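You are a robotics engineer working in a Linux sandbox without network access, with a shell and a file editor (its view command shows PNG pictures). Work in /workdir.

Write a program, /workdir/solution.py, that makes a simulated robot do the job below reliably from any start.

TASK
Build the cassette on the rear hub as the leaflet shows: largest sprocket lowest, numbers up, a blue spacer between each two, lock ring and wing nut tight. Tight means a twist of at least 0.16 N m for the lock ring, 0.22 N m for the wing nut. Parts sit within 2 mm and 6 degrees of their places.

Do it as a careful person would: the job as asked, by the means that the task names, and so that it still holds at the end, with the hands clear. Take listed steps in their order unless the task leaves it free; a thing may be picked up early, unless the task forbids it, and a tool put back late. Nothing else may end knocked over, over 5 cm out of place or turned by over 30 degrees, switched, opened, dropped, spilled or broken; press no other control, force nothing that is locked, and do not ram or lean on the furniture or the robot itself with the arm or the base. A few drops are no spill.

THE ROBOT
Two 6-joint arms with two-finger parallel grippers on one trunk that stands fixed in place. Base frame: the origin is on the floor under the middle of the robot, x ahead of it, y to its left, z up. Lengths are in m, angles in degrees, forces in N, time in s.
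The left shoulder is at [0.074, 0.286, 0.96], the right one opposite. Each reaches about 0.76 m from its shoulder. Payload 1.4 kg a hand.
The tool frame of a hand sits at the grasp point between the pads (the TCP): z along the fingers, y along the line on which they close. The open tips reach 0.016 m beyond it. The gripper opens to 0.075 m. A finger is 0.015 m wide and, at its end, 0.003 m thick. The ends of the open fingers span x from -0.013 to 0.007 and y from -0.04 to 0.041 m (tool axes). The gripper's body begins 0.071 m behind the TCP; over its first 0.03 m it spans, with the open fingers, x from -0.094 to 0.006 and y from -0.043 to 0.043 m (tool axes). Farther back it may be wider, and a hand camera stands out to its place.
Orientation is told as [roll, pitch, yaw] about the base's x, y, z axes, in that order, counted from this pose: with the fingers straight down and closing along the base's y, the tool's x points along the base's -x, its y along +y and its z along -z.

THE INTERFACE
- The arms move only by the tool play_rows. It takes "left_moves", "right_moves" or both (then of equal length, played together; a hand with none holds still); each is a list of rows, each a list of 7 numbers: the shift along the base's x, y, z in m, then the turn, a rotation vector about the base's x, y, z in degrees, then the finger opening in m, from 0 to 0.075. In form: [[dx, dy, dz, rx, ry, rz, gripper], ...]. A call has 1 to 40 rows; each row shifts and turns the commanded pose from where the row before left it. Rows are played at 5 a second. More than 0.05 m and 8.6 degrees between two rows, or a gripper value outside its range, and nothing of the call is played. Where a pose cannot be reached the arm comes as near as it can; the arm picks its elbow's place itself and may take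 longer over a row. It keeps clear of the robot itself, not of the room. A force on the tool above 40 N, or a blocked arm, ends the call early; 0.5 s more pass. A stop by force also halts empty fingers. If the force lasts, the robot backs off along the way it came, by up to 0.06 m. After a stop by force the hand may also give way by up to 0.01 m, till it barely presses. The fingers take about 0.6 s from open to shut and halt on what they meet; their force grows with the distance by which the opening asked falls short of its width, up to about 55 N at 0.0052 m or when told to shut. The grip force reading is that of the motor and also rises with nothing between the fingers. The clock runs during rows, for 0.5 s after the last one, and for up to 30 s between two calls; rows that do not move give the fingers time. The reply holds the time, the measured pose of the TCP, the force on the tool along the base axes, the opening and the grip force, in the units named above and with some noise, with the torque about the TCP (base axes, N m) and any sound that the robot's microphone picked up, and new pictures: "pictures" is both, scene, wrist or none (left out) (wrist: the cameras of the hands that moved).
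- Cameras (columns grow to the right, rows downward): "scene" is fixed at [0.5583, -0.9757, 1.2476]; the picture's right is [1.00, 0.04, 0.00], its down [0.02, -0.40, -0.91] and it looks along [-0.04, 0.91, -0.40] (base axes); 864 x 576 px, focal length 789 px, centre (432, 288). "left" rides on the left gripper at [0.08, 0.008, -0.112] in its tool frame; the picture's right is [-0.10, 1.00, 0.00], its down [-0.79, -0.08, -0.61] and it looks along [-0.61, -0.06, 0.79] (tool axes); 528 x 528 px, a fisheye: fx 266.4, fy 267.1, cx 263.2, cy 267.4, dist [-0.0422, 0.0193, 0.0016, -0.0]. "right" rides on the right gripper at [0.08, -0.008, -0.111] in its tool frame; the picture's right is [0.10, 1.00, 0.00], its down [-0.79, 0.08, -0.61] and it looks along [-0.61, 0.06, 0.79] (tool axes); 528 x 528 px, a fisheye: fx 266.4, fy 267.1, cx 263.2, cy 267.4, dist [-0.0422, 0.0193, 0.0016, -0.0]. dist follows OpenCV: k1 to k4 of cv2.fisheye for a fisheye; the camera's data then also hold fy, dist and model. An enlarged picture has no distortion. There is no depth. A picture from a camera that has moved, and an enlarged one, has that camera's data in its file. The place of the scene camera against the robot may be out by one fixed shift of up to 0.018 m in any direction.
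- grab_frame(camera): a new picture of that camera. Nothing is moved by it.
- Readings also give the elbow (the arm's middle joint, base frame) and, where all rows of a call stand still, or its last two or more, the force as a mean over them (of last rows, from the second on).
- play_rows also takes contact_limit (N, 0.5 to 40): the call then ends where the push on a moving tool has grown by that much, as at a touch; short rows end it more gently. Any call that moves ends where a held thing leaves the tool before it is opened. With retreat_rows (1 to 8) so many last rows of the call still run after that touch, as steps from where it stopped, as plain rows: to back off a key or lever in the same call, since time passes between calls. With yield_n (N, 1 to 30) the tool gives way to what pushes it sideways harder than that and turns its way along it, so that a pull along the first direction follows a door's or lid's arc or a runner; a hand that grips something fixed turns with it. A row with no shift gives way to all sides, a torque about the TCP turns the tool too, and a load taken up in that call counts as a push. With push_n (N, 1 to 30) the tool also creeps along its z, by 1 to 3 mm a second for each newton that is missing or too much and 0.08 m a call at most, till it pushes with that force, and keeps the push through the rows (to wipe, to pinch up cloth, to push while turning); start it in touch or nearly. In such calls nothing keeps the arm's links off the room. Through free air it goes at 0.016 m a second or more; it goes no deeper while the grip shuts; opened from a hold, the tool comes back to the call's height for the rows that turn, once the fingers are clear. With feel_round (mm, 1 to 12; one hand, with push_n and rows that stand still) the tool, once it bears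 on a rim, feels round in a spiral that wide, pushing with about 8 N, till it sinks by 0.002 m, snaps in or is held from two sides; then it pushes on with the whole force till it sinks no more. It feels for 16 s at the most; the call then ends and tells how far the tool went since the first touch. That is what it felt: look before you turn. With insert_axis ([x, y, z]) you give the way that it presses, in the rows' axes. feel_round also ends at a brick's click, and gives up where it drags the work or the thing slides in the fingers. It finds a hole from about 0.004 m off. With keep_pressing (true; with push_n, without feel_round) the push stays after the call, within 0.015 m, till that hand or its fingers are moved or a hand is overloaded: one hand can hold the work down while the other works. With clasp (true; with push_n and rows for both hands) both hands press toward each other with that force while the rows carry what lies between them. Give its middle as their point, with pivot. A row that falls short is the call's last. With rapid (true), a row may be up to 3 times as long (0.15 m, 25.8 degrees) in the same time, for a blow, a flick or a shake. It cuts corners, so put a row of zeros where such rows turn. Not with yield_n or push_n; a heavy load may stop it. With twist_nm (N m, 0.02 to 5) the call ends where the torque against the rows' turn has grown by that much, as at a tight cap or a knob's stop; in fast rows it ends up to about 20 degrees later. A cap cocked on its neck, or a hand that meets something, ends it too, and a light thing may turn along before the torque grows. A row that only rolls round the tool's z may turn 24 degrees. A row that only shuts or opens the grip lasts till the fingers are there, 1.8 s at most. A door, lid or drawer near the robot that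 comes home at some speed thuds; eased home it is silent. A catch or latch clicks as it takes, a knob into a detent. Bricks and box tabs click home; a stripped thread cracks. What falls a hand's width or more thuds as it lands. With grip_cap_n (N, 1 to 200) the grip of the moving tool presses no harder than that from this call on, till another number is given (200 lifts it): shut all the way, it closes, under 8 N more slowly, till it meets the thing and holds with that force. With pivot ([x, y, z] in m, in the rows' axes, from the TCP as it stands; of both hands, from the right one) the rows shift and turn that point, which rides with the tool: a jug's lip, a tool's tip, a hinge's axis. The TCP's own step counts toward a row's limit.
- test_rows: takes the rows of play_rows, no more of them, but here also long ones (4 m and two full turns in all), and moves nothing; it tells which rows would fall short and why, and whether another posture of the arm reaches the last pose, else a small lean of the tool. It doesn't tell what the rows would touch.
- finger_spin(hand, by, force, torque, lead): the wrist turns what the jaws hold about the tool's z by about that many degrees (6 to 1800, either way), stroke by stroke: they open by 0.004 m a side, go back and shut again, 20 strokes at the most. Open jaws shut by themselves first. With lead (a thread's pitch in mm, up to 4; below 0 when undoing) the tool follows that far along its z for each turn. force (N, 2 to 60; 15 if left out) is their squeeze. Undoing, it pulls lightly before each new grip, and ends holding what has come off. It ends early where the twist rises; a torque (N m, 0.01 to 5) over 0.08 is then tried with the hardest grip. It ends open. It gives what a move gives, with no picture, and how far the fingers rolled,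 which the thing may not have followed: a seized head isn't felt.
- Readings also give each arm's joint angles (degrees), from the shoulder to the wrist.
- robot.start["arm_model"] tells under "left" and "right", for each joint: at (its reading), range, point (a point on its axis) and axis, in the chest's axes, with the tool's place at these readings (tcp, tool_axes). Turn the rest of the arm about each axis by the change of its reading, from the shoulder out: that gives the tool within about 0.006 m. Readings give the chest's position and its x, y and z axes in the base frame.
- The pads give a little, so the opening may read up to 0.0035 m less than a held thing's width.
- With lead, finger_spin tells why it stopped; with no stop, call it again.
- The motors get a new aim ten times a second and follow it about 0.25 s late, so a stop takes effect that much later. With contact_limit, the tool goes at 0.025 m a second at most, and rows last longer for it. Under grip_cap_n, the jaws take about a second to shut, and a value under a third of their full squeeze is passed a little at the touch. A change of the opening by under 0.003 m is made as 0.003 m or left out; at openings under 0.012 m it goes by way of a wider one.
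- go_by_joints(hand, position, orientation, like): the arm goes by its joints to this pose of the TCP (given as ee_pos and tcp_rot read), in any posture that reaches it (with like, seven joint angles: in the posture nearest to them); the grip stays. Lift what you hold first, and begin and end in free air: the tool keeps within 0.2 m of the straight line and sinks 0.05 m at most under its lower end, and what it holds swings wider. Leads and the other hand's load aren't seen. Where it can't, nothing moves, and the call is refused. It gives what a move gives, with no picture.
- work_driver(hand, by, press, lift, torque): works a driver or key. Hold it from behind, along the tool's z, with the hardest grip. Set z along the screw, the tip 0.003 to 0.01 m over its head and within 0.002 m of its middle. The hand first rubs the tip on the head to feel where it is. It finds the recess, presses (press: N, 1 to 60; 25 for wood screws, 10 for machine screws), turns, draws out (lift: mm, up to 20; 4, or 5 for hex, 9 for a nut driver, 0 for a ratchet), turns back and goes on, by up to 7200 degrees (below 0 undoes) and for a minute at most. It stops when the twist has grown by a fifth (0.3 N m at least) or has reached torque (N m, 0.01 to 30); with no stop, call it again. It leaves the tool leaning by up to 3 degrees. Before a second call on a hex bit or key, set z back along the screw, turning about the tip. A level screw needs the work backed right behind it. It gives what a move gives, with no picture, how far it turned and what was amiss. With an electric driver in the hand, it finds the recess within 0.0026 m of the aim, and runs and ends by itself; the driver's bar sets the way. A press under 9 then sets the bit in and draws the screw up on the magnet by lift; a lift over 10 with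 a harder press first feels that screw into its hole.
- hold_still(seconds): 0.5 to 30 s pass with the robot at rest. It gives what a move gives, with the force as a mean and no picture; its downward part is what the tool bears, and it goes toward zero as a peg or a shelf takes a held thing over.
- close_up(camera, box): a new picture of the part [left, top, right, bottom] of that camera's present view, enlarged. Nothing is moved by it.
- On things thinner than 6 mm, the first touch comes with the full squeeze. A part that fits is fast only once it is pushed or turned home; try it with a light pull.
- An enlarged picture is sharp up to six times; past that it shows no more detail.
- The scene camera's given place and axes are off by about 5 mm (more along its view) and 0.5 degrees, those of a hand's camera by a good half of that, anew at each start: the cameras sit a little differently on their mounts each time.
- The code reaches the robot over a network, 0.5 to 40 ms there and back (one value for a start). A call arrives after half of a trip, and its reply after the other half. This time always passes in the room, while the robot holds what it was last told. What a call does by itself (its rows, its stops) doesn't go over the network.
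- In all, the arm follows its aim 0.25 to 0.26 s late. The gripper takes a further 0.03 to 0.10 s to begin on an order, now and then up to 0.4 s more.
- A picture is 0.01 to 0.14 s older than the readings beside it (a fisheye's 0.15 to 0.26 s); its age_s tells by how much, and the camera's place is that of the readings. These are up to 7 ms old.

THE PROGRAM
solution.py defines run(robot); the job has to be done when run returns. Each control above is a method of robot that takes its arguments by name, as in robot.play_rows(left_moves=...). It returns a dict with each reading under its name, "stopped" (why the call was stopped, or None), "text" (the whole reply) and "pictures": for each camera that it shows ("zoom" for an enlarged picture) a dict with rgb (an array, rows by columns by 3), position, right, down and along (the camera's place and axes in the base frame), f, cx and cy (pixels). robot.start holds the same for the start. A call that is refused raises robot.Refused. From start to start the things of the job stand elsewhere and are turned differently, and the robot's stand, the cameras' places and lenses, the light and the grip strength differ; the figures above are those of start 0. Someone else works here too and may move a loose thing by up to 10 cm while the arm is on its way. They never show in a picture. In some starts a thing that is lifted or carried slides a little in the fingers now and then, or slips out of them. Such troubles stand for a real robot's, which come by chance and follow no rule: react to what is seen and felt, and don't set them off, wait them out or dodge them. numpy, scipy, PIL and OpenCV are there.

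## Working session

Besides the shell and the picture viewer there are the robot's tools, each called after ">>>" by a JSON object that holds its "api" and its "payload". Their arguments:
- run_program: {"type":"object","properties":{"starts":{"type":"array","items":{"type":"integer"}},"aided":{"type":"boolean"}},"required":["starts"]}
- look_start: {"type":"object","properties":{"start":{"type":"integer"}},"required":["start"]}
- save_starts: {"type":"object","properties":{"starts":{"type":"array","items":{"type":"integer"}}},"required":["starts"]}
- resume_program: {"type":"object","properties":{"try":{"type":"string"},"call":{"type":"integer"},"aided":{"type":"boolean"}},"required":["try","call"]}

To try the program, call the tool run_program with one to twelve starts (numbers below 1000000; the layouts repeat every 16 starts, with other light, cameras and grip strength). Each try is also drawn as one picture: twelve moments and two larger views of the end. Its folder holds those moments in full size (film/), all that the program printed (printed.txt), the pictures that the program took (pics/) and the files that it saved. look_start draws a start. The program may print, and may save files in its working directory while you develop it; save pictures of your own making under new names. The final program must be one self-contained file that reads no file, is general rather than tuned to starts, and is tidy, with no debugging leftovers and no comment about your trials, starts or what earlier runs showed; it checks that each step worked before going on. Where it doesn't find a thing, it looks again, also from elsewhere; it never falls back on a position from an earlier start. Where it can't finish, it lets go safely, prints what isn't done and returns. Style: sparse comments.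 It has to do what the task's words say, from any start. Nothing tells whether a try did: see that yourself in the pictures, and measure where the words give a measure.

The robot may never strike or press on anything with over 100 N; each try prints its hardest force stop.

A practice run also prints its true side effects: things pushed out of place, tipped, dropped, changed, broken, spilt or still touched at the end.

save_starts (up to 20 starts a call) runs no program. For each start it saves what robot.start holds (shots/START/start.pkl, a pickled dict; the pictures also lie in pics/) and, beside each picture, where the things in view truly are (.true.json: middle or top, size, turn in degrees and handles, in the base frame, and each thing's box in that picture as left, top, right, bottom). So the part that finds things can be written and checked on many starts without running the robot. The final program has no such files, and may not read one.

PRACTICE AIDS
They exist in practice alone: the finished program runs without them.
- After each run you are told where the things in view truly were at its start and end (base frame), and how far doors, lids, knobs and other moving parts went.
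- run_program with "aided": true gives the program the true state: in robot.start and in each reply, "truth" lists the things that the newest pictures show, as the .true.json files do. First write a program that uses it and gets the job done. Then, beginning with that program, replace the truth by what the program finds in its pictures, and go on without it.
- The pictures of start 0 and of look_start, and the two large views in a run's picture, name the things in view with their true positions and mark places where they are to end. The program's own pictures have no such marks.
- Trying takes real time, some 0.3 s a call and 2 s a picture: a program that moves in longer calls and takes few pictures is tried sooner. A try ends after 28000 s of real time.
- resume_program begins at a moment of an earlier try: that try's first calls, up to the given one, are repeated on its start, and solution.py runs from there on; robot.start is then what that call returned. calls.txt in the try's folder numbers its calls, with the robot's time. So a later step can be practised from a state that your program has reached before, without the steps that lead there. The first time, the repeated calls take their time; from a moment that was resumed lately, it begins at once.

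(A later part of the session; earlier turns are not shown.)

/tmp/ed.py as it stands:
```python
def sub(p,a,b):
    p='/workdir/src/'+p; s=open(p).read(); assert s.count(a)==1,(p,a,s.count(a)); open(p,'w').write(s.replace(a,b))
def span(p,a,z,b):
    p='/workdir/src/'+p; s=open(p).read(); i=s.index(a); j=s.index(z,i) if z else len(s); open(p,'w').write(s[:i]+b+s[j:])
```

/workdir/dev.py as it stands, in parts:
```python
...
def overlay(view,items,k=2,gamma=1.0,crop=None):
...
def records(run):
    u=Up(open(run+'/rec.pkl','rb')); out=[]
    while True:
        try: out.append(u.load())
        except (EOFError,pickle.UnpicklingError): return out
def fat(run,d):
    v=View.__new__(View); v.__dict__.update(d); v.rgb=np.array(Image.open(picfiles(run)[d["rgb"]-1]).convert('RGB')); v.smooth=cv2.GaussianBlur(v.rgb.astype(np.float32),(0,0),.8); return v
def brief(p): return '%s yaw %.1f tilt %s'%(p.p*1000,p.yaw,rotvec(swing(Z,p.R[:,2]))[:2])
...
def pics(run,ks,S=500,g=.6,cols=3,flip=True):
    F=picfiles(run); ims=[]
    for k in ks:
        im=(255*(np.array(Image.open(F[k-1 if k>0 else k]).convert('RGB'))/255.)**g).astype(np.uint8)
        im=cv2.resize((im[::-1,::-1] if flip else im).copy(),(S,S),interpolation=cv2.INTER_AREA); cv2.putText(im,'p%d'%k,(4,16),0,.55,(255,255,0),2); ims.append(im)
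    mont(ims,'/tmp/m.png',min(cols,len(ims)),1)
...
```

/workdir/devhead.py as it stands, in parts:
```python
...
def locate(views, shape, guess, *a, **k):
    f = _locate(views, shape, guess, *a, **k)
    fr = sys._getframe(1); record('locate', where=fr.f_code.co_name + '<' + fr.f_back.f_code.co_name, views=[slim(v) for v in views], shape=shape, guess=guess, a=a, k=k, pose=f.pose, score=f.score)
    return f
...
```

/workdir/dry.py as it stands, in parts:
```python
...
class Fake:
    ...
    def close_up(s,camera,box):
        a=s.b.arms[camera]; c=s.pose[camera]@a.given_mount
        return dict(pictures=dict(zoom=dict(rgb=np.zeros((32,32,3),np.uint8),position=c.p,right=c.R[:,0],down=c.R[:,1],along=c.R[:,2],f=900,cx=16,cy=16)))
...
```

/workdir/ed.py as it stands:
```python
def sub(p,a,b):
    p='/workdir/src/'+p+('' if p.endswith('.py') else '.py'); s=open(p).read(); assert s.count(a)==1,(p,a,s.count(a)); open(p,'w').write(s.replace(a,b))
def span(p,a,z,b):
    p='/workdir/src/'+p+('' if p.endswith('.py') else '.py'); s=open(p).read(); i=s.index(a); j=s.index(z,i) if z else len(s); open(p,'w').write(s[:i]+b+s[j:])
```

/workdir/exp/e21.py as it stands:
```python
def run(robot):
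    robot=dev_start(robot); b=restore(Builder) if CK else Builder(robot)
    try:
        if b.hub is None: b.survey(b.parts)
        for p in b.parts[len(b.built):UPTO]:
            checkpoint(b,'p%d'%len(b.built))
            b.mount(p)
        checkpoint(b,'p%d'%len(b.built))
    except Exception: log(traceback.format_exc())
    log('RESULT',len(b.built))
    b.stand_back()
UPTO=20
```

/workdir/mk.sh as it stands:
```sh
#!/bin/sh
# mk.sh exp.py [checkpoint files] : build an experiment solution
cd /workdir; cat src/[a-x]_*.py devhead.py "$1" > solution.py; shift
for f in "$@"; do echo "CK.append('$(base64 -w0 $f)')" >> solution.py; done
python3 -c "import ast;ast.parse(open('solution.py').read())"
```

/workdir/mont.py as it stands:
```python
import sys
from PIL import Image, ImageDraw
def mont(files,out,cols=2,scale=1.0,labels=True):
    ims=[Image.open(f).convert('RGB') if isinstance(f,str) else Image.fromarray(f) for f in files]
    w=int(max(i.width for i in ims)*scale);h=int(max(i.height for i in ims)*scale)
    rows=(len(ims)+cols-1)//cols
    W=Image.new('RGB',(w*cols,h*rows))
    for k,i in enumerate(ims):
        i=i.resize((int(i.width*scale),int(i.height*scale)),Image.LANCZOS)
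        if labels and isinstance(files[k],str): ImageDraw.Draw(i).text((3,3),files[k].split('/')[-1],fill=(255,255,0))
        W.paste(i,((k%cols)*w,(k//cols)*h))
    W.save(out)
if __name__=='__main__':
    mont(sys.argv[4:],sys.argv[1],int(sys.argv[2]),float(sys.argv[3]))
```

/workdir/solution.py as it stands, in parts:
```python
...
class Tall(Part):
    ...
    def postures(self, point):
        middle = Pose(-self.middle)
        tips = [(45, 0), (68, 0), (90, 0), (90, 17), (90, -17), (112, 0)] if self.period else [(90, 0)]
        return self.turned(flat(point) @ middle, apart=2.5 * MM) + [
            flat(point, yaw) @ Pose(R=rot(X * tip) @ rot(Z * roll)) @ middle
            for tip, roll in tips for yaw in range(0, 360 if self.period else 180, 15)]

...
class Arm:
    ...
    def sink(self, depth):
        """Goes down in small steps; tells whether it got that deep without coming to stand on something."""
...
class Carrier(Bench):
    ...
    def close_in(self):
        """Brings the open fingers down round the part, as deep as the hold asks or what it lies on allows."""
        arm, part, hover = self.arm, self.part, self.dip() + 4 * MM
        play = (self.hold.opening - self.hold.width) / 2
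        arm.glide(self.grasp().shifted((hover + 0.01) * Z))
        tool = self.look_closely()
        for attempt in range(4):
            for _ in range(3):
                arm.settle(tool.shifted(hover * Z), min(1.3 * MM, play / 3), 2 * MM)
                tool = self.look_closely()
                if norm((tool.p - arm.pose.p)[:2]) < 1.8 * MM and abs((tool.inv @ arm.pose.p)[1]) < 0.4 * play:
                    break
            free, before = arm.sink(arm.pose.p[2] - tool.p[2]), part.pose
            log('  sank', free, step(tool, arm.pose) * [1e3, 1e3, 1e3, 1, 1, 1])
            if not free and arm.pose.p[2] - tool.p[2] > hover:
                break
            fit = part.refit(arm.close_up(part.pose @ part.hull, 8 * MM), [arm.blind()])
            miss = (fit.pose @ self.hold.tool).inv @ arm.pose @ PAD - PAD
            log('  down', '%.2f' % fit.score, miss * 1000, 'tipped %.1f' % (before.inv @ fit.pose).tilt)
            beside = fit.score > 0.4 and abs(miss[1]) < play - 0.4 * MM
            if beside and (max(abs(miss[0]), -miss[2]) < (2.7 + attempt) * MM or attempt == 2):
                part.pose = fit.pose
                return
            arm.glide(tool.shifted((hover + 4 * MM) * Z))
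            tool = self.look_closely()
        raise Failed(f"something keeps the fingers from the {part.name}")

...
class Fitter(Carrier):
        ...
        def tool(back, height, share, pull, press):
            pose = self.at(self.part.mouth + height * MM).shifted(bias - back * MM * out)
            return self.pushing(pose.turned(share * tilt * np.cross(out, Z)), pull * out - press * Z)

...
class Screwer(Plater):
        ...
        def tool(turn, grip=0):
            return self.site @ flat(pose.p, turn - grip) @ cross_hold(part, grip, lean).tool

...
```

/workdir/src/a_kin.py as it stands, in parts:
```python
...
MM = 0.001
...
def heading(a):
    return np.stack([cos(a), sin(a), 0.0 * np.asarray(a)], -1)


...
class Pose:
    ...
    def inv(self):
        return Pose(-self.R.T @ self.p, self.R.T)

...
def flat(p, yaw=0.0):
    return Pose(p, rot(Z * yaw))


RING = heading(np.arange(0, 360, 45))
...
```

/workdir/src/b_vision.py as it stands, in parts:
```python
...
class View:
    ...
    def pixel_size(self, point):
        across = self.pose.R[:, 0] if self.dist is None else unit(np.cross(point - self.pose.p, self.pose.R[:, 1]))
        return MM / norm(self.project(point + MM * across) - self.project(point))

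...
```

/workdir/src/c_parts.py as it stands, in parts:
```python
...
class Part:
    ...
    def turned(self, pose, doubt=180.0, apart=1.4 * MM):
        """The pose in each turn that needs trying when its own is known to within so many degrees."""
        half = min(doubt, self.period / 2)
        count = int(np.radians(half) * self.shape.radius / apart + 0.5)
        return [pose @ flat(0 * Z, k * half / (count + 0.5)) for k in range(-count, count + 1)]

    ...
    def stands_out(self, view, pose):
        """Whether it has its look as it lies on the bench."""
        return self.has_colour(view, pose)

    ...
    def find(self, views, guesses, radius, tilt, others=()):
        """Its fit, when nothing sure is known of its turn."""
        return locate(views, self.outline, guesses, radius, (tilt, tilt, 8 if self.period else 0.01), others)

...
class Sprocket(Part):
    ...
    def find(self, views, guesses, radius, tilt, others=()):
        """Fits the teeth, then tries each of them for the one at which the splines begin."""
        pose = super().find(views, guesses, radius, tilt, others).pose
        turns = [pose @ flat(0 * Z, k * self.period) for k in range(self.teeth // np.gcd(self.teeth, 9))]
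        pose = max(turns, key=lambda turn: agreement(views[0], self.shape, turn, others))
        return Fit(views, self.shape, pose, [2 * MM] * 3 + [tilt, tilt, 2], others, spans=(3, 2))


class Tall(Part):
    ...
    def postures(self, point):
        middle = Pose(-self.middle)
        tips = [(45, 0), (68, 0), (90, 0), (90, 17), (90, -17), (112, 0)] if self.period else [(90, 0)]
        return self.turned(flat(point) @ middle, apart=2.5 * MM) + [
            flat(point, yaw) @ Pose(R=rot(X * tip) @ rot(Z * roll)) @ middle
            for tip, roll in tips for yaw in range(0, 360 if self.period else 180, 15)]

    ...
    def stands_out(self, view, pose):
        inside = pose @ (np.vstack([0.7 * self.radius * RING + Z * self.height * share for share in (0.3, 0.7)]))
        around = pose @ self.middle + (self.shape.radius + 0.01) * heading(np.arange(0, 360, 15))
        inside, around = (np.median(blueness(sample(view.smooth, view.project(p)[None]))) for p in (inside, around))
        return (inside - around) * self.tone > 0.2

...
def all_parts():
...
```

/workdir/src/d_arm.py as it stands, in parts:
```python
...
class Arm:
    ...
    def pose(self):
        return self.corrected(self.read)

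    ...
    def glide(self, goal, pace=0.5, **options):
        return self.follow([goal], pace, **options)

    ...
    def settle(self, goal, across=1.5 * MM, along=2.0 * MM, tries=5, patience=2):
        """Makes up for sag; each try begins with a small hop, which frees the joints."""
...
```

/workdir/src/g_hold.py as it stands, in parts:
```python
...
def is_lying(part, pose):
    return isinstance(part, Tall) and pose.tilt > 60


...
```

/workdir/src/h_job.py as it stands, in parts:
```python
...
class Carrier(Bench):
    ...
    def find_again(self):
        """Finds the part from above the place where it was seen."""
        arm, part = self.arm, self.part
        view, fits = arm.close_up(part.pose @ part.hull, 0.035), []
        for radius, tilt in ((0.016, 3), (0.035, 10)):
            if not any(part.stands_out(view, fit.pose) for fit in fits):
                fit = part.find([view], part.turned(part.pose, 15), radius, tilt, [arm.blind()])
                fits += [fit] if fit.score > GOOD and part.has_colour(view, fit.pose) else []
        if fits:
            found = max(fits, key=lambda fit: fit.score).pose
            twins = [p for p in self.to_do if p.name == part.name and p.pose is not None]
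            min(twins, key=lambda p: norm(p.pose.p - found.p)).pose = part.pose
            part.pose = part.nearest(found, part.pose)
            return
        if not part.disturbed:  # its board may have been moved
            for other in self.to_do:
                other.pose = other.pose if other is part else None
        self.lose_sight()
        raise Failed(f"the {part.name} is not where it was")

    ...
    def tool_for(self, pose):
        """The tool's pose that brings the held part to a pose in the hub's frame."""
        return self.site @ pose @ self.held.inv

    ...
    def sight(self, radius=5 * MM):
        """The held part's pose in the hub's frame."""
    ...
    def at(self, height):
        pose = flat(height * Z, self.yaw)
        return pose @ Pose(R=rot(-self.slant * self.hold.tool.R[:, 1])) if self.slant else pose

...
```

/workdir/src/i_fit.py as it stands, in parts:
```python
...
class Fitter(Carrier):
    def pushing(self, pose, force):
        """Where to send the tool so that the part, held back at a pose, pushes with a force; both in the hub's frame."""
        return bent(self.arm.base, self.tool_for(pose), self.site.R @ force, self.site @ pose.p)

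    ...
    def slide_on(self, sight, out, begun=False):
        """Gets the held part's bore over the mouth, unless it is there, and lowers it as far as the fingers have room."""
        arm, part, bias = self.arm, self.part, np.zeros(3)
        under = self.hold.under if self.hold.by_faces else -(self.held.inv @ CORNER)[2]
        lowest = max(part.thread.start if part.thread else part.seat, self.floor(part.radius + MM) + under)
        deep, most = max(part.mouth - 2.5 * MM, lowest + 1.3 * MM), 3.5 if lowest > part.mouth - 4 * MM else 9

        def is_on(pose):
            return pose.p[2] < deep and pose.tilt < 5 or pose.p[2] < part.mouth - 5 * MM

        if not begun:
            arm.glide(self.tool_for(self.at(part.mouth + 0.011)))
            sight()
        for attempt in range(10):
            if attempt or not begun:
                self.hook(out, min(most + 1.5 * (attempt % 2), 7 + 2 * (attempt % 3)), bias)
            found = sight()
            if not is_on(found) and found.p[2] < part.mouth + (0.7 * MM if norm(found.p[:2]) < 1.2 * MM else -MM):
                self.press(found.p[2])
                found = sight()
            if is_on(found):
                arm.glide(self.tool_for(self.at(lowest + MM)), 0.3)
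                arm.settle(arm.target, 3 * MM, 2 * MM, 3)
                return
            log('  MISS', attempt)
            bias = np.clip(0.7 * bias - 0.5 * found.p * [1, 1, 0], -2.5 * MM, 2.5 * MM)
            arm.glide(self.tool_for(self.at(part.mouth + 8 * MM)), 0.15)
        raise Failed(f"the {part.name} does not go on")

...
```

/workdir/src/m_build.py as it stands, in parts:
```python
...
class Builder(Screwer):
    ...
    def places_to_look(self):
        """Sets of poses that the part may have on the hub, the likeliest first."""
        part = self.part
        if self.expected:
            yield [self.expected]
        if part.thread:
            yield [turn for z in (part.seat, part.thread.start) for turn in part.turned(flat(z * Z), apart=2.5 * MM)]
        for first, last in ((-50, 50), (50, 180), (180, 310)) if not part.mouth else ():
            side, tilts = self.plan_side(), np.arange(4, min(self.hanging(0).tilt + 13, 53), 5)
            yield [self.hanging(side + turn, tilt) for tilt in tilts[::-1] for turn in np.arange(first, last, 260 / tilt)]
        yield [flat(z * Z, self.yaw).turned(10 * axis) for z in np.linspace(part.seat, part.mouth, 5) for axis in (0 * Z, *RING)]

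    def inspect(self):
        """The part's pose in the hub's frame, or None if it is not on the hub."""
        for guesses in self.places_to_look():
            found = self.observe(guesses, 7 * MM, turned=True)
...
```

View /tmp/m.png

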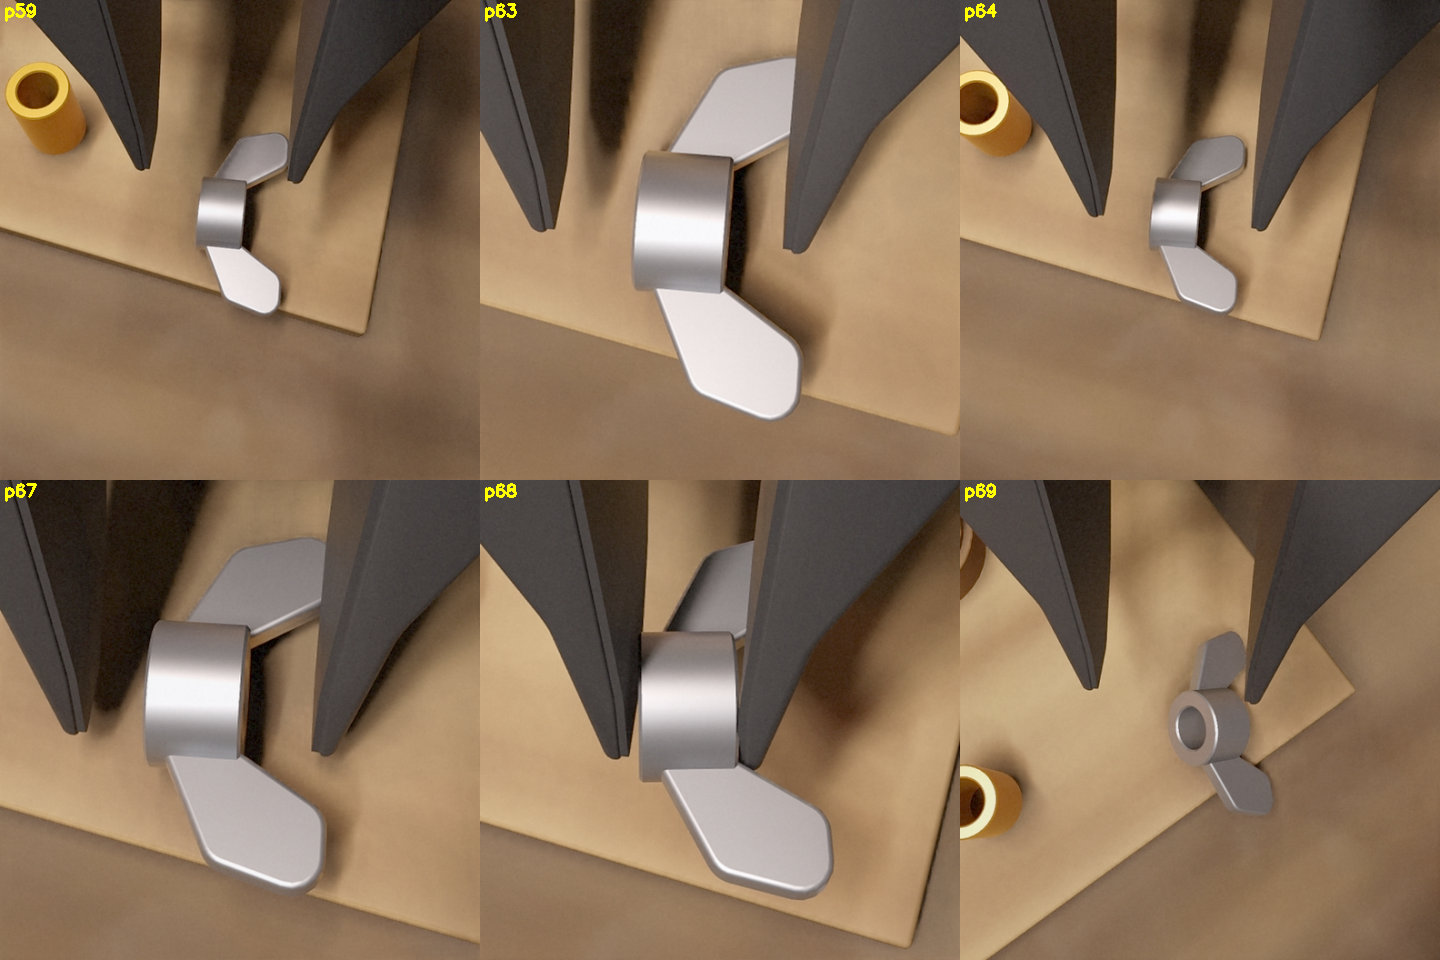

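```bash
cd /workdir && grep -A8 "p89 286.5s\]     at" runs/048_start438/log.txt | cut -c1-150; grep -A8 "p334 2024.1s\]     at" runs/047_start417/log.txt | cut -c1-150; cat > /tmp/f.py <<'E'
from dev import *
pics('runs/048_start438',[85,86,87,88,89,90],S=480)
E
timeout 100 python3 - < /tmp/f.py
```

```text
[p89 286.5s]     at [-2.86  0.22 25.81] yaw -90.0 tilt [-0.13  2.06] [ 0.4 -0.7  1.7]
[p89 289.5s]       settle 0 [ 1.44 -0.1  -1.94 -0.25 -0.31  0.18]
[p90 295.5s]   eye 0.24 0.75 [-1.48 -0.54 23.05] yaw -91.5 tilt [-1.68 -2.62] hub [ 0.2   0.04 -0.  ] [ 1.2 -0.2  1.8]
[p91 295.5s]   eye 0.29 0.72 [-4.18  0.57 21.2 ] yaw -7.2 tilt [ 0.63 -1.19] hub [ 0.22  0.07 -0.  ] [ 1.2 -0.2  1.8]
[p92 295.5s]   eye 0.30 0.69 [-8.51  5.7  12.63] yaw -89.1 tilt [5.22 0.05] hub [ 0.22  0.07 -0.  ] [ 1.2 -0.2  1.8]
[p92 295.5s] NOT ON HUB
[p216 426.0s] TROUBLE cannot find the wing nut
[p217 433.1s] FOOT 0.89 [-0.9   2.08  0.  ] yaw -0.3 tilt [ 0.02 -0.01]
[p218 433.1s]   eye 0.16 0.76 [ 2.31  2.18 15.46] yaw -90.5 tilt [-1.13  0.18] hub [ 0.19  2.14 -0.  ] [-3.4 -2.4 -1.2]
[p334 2024.1s]     at [-1.46  1.45 23.88] yaw 30.3 tilt [ 0.61 -0.05] [-1.7 -0.5 -0.4]
[p334 2027.6s]       settle 0 [ 0.82  0.11 -2.36 -0.12 -0.04 -0.16]
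[p334 2029.5s]       settle 1 [ 0.92  1.01 -3.16 -0.3  -0.46  0.17]
[p334 2031.5s]       settle 2 [ 0.22 -0.29 -2.16 -0.31  0.2   0.16]
[p335 2044.5s]   eye 0.74 0.29 [ 0.28 -2.44 27.72] yaw 32.9 tilt [7.38 3.73] hub [-0.02 -0.03  0.  ] [ 2.8 -0.4  3.2]
[p335 2044.5s] SEAT wing nut [ 1.32 -1.56  7.78] yaw 32.9 tilt [7.38 3.73]
[p335 2044.5s] ===== wing nut right lean 48 yaw 30 slant 0
[p337 2058.3s] close 0.77 [-0.29 -0.46  0.77] yaw -0.4 tilt [-0.31  0.03]
[p337 2061.1s]       settle 0 [ 2.11 -2.83 -0.26  0.04 -0.23 -0.24]
```

View /tmp/m.png

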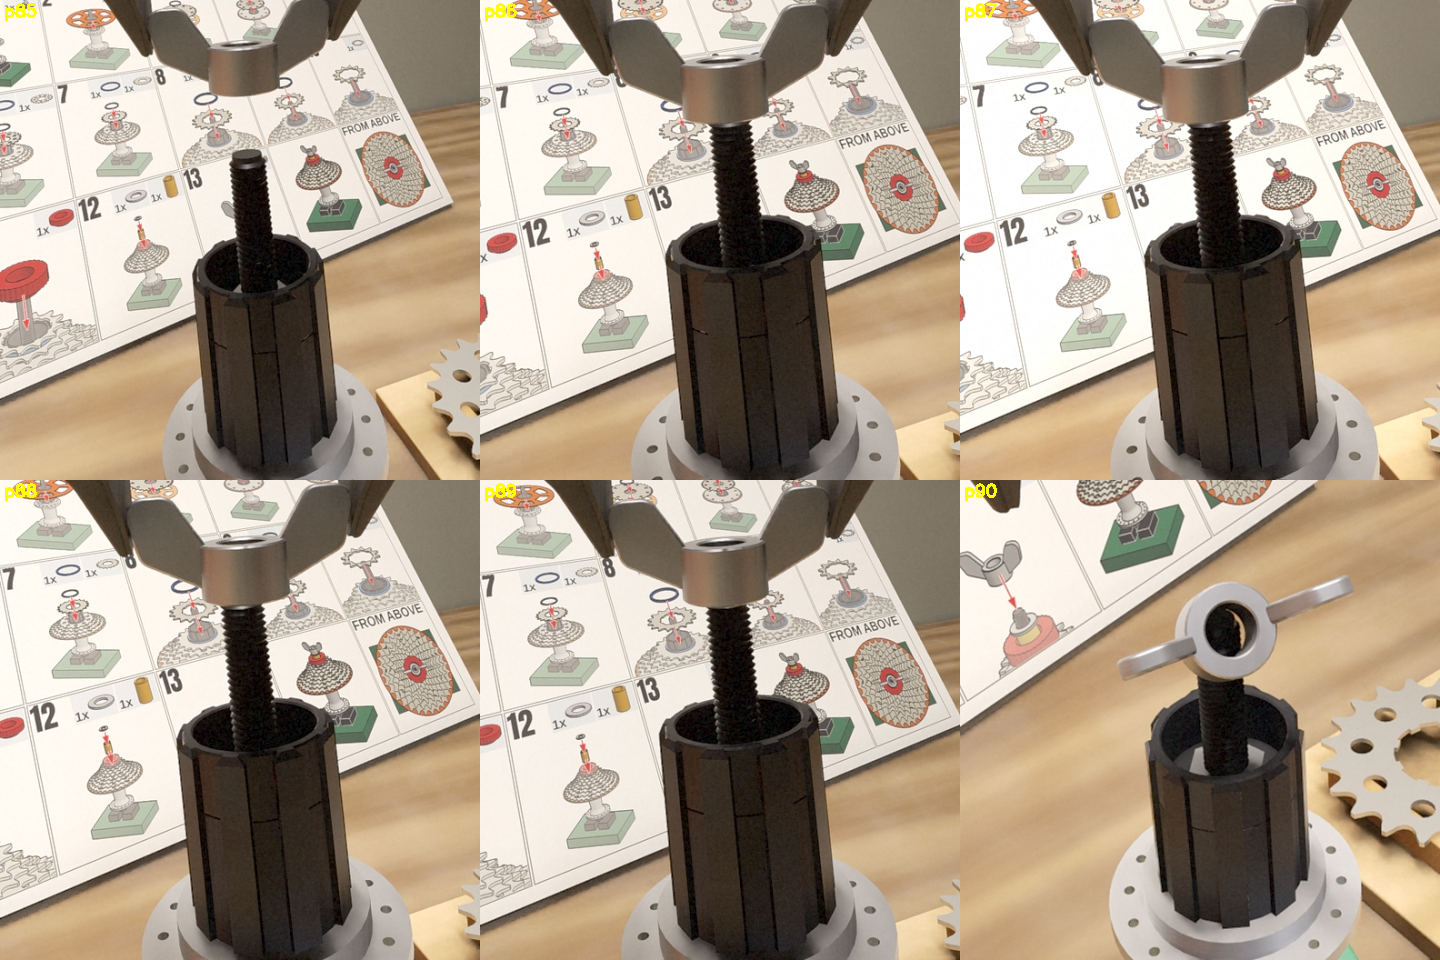

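```bash
cd /workdir && cp -r src old/src_048 && python3 - <<'E'
exec(open('/workdir/ed.py').read())
sub('i_fit','''            if is_on(found):
                arm.glide(self.tool_for(self.at(lowest + MM)), 0.3)
                arm.settle(arm.target, 3 * MM, 2 * MM, 3)
                return
''','''            if is_on(found) and part.thread:  # a hop would lift it off again
                arm.glide(self.pushing(self.at(lowest), -0.5 * Z), 0.3)
                found = sight()
            elif is_on(found):
                arm.glide(self.tool_for(self.at(lowest + MM)), 0.3)
                arm.settle(arm.target, 3 * MM, 2 * MM, 3)
            if is_on(found):
                return
''')
sub('h_job','part.turned(part.pose, 15)','part.turned(part.pose, 40 if is_lying(part, part.pose) else 15)')
sub('m_build','''for axis in (0 * Z, *RING)]
''','''for axis in (0 * Z, *RING)]
        for tilt in (20, 30, 40) if part.thread else ():
            yield [turn.turned(tilt * axis) for turn in part.turned(self.at(part.mouth - MM), 15, 2.5 * MM)
                   for axis in heading(np.arange(0, 360, 600 / tilt))]
''')
E
grep -n "part.turned(part.pose, 40" -B3 -A3 src/h_job.py
cat > /tmp/f.py <<'E'
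from dev import *
run='runs/048_start438'
R=[r for r in records(run) if r['tag']=='locate' and r['views'][0]['rgb']==92]
for r in R: print(r['where'],r['score'],r['a'][:2])
part=all_parts()[19]; r=R[0]; hub=R[-1]['guess'][0]; v=fat(run,r['views'][0])
for tilt in (20,30,40):
    t=time.time()
    G=[hub@turn.turned(tilt*axis) for turn in part.turned(flat((part.mouth-MM)*Z,270),15,2.5*MM) for axis in heading(np.arange(0,360,600/tilt))]
    f=locate([v],part.shape,G,7*MM,(4,4,4),r['a'][2],tries=5); print(tilt,len(G),'%.2f'%f.score,brief(hub.inv@f.pose),time.time()-t)
run='runs/048_start455'
R=[r for r in records(run) if r['tag']=='locate' and r['views'][0]['rgb']==69]
r=R[0]; v=fat(run,r['views'][0]); g=r['guess'][len(r['guess'])//2]
for q in R: print('%.2f'%q['score'],brief(g.inv@q['pose']))
for d in (15,40):
  for rad in (.016,.035):
    f=part.find([v],part.turned(g,d),rad,3,r['a'][2]); print(d,rad,'%.2f'%f.score,brief(g.inv@f.pose),part.stands_out(v,f.pose))
f=part.find([v],part.postures(g@part.middle),.018,3,r['a'][2]); print('%.2f'%f.score,brief(g.inv@f.pose),part.stands_out(v,f.pose))
E
timeout 200 python3 - < /tmp/f.py
```

```text
113-        view, fits = arm.close_up(part.pose @ part.hull, 0.035), []
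114-        for radius, tilt in ((0.016, 3), (0.035, 10)):
115-            if not any(part.stands_out(view, fit.pose) for fit in fits):
116:                fit = part.find([view], part.turned(part.pose, 40 if is_lying(part, part.pose) else 15), radius, tilt, [arm.blind()])
117-                fits += [fit] if fit.score > GOOD and part.has_colour(view, fit.pose) else []
118-        if fits:
119-            found = max(fits, key=lambda fit: fit.score).pose
observe<inspect 0.29837003462787953 (0.007, (4, 4, 4))
observe<inspect 0.6900232262752279 (0.004, (0.01, 0.01, 0.3))
20 84 0.28 [-0.52  2.11 19.27] yaw -83.1 tilt [-2.34 22.23] 1.1917710304260254
30 126 0.41 [ 3.74  0.82 23.82] yaw -97.3 tilt [ 7.35 38.69] 1.569380283355713
40 168 0.71 [ 2.14  0.1  25.41] yaw -86.9 tilt [ 3.82 51.55] 1.5459785461425781
0.41 [ 9.42  2.7  12.96] yaw 14.4 tilt [ 4.34 -5.1 ]
0.48 [ -2.79  39.3  -20.19] yaw 2.6 tilt [6.21 6.6 ]
15 0.016 0.41 [ 9.42  2.7  12.96] yaw 14.4 tilt [ 4.34 -5.1 ] True
15 0.035 0.48 [ -2.79  39.3  -20.19] yaw 2.6 tilt [6.21 6.6 ] True
40 0.016 0.48 [ 9.99  1.21 12.9 ] yaw 28.0 tilt [ 4.37 -5.13] True
40 0.035 0.46 [  1.28  38.01 -20.8 ] yaw 37.0 tilt [6.26 6.53] False
0.49 [ -4.96 -10.79  36.7 ] yaw 24.6 tilt [-47.46 120.83] False
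```

```bash
cd /workdir && git status 2>/dev/null | head -3; grep -n "for tilt in (20" -A3 src/m_build.py; grep -n "a hop would" -B2 -A8 src/i_fit.py; cat > /tmp/f.py <<'E'
from dev import *
part=all_parts()[19]
run='runs/048_start455'
R=[r for r in records(run) if r['tag']=='locate' and r['views'][0]['rgb']==69]
r=R[0]; v=fat(run,r['views'][0]); g=r['guess'][len(r['guess'])//2]
print(brief(g), g.R[2])
G=[t.turned(a*Z,g@part.middle) for t in part.turned(g,40,2.5*MM) for a in range(-30,31,10)]
f=part.find([v],G,.025,3,r['a'][2]); print('%.2f'%f.score,brief(f.pose),f.pose.R[2],brief(g.inv@f.pose),part.stands_out(v,f.pose))
mont([overlay(v,[(part.shape,p)],1,.7) for p in (g,R[0]['pose'],f.pose)],'/tmp/m.png',3,1)
print(v.rgb.shape, v.pixel_size(g.p))
E
timeout 200 python3 - < /tmp/f.py
```

```text
42:        for tilt in (20, 30, 40) if part.thread else ():
43-            yield [turn.turned(tilt * axis) for turn in part.turned(self.at(part.mouth - MM), 15, 2.5 * MM)
44-                   for axis in heading(np.arange(0, 360, 600 / tilt))]
45-
52-                self.press(found.p[2])
53-                found = sight()
54:            if is_on(found) and part.thread:  # a hop would lift it off again
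55-                arm.glide(self.pushing(self.at(lowest), -0.5 * Z), 0.3)
56-                found = sight()
57-            elif is_on(found):
58-                arm.glide(self.tool_for(self.at(lowest + MM)), 0.3)
59-                arm.settle(arm.target, 3 * MM, 2 * MM, 3)
60-            if is_on(found):
61-                return
62-            log('  MISS', attempt)
[ 261.73 -212.27  758.13] yaw -62.9 tilt [ 65.24 -59.25] [-0.35  0.94  0.03]
0.46 [ 289.37 -203.8   766.46] yaw -14.9 tilt [ 75.23 -60.26] [ 0.4   0.91 -0.11] [ 10.6   13.75 -24.57] yaw 44.3 tilt [6.48 6.22] True
(528, 528, 3) 0.00023897843544874872
```

View /tmp/m.png

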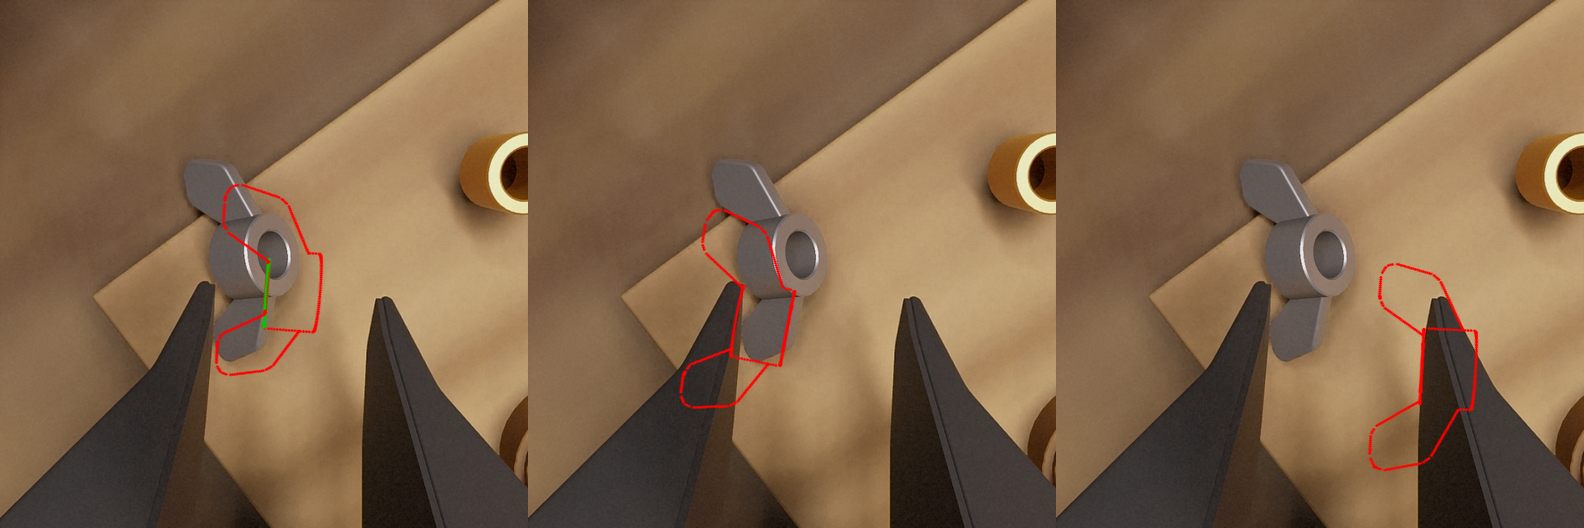

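```bash
cd /workdir && python3 - <<'E'
exec(open('/workdir/ed.py').read())
sub('m_build','(20, 30, 40) if part.thread','(20, 35, 50) if part.thread')
sub('c_parts','(90, -17), (112, 0)]','(90, -17), (112, 0), (135, 0)]')
sub('h_job','''        view, fits = arm.close_up(part.pose @ part.hull, 0.035), []
''','''        view, fits = arm.close_up(part.pose @ part.hull, 0.035), []
        guesses = part.turned(part.pose, 35 if is_lying(part, part.pose) else 15)
''')
sub('h_job','part.find([view], part.turned(part.pose, 40 if is_lying(part, part.pose) else 15), radius','part.find([view], guesses, radius')
sub('h_job','''            free, before = arm.sink(arm.pose.p[2] - tool.p[2]), part.pose
''','''            free = arm.sink(arm.pose.p[2] - tool.p[2])
''')
sub('h_job',""", miss * 1000, 'tipped %.1f' % (before.inv @ fit.pose).tilt)""",""", miss * 1000)""")
E
cat > final.sh <<'E'
#!/bin/sh
# final.sh : build the clean solution.py
cd /workdir; cat src/[a-x]_*.py | grep -vE '^\s*log\(' > final.py
python3 - <<'P'
import ast,re
s=open('/workdir/final.py').read(); t=ast.parse(s)
print('lines',s.count('\n'),'longest',max(map(len,s.split('\n'))),'leftovers',re.findall(r'(?<![\w.])(?:log|brief|record|open)\(',s))
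for f in ast.walk(t):
    if isinstance(f,ast.FunctionDef):
        st={n.id for n in ast.walk(f) if isinstance(n,ast.Name) and isinstance(n.ctx,ast.Store)}|{a.arg for a in f.args.args}
        ld={n.id for n in ast.walk(f) if isinstance(n,ast.Name) and isinstance(n.ctx,ast.Load)}
        u=st-ld-{'_','self'}
        if u: print('unused in',f.name,u)
names={n.name for n in ast.walk(t) if isinstance(n,(ast.FunctionDef,ast.ClassDef))}|{n.id for a in t.body if isinstance(a,ast.Assign) for x in a.targets for n in ast.walk(x) if isinstance(n,ast.Name)}|{n.attr for n in ast.walk(t) if isinstance(n,ast.Attribute) and isinstance(n.ctx,ast.Store)}
used={n.id for n in ast.walk(t) if isinstance(n,ast.Name) and isinstance(n.ctx,ast.Load)}|{n.attr for n in ast.walk(t) if isinstance(n,ast.Attribute) and isinstance(n.ctx,ast.Load)}
print('never used',sorted(n for n in names-used if not n.startswith('__')))
P
[ "$1" = go ] && cp final.py solution.py; true
E
chmod +x final.sh; ./final.sh; timeout 500 python3 - 0 6 7 < dry.py 2>&1 | tail -30
```

```text
lines 2081 longest 129 leftovers []
unused in spots {'count'}
unused in find {'tilt'}
unused in set_on {'attempt'}
never used ['text', 'torque']
0 20 t 1429 calls 965  {} ['STROKES left 45 100.0', 'STROKES left 55 120.0', 'TROUBLE the lock ring does not go on']
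6 20 t 1363 calls 988  {} ['STROKES left 35 100.0', 'STROKES left 55 140.0', 'TROUBLE the lock ring does not go on']
7 20 t 1268 calls 862  {} ['STROKES left 10 190.0', 'TROUBLE the lock ring does not go on']
```

```bash
cd /workdir && ./mk.sh exp/e21.py
```

```text
(no output)
```

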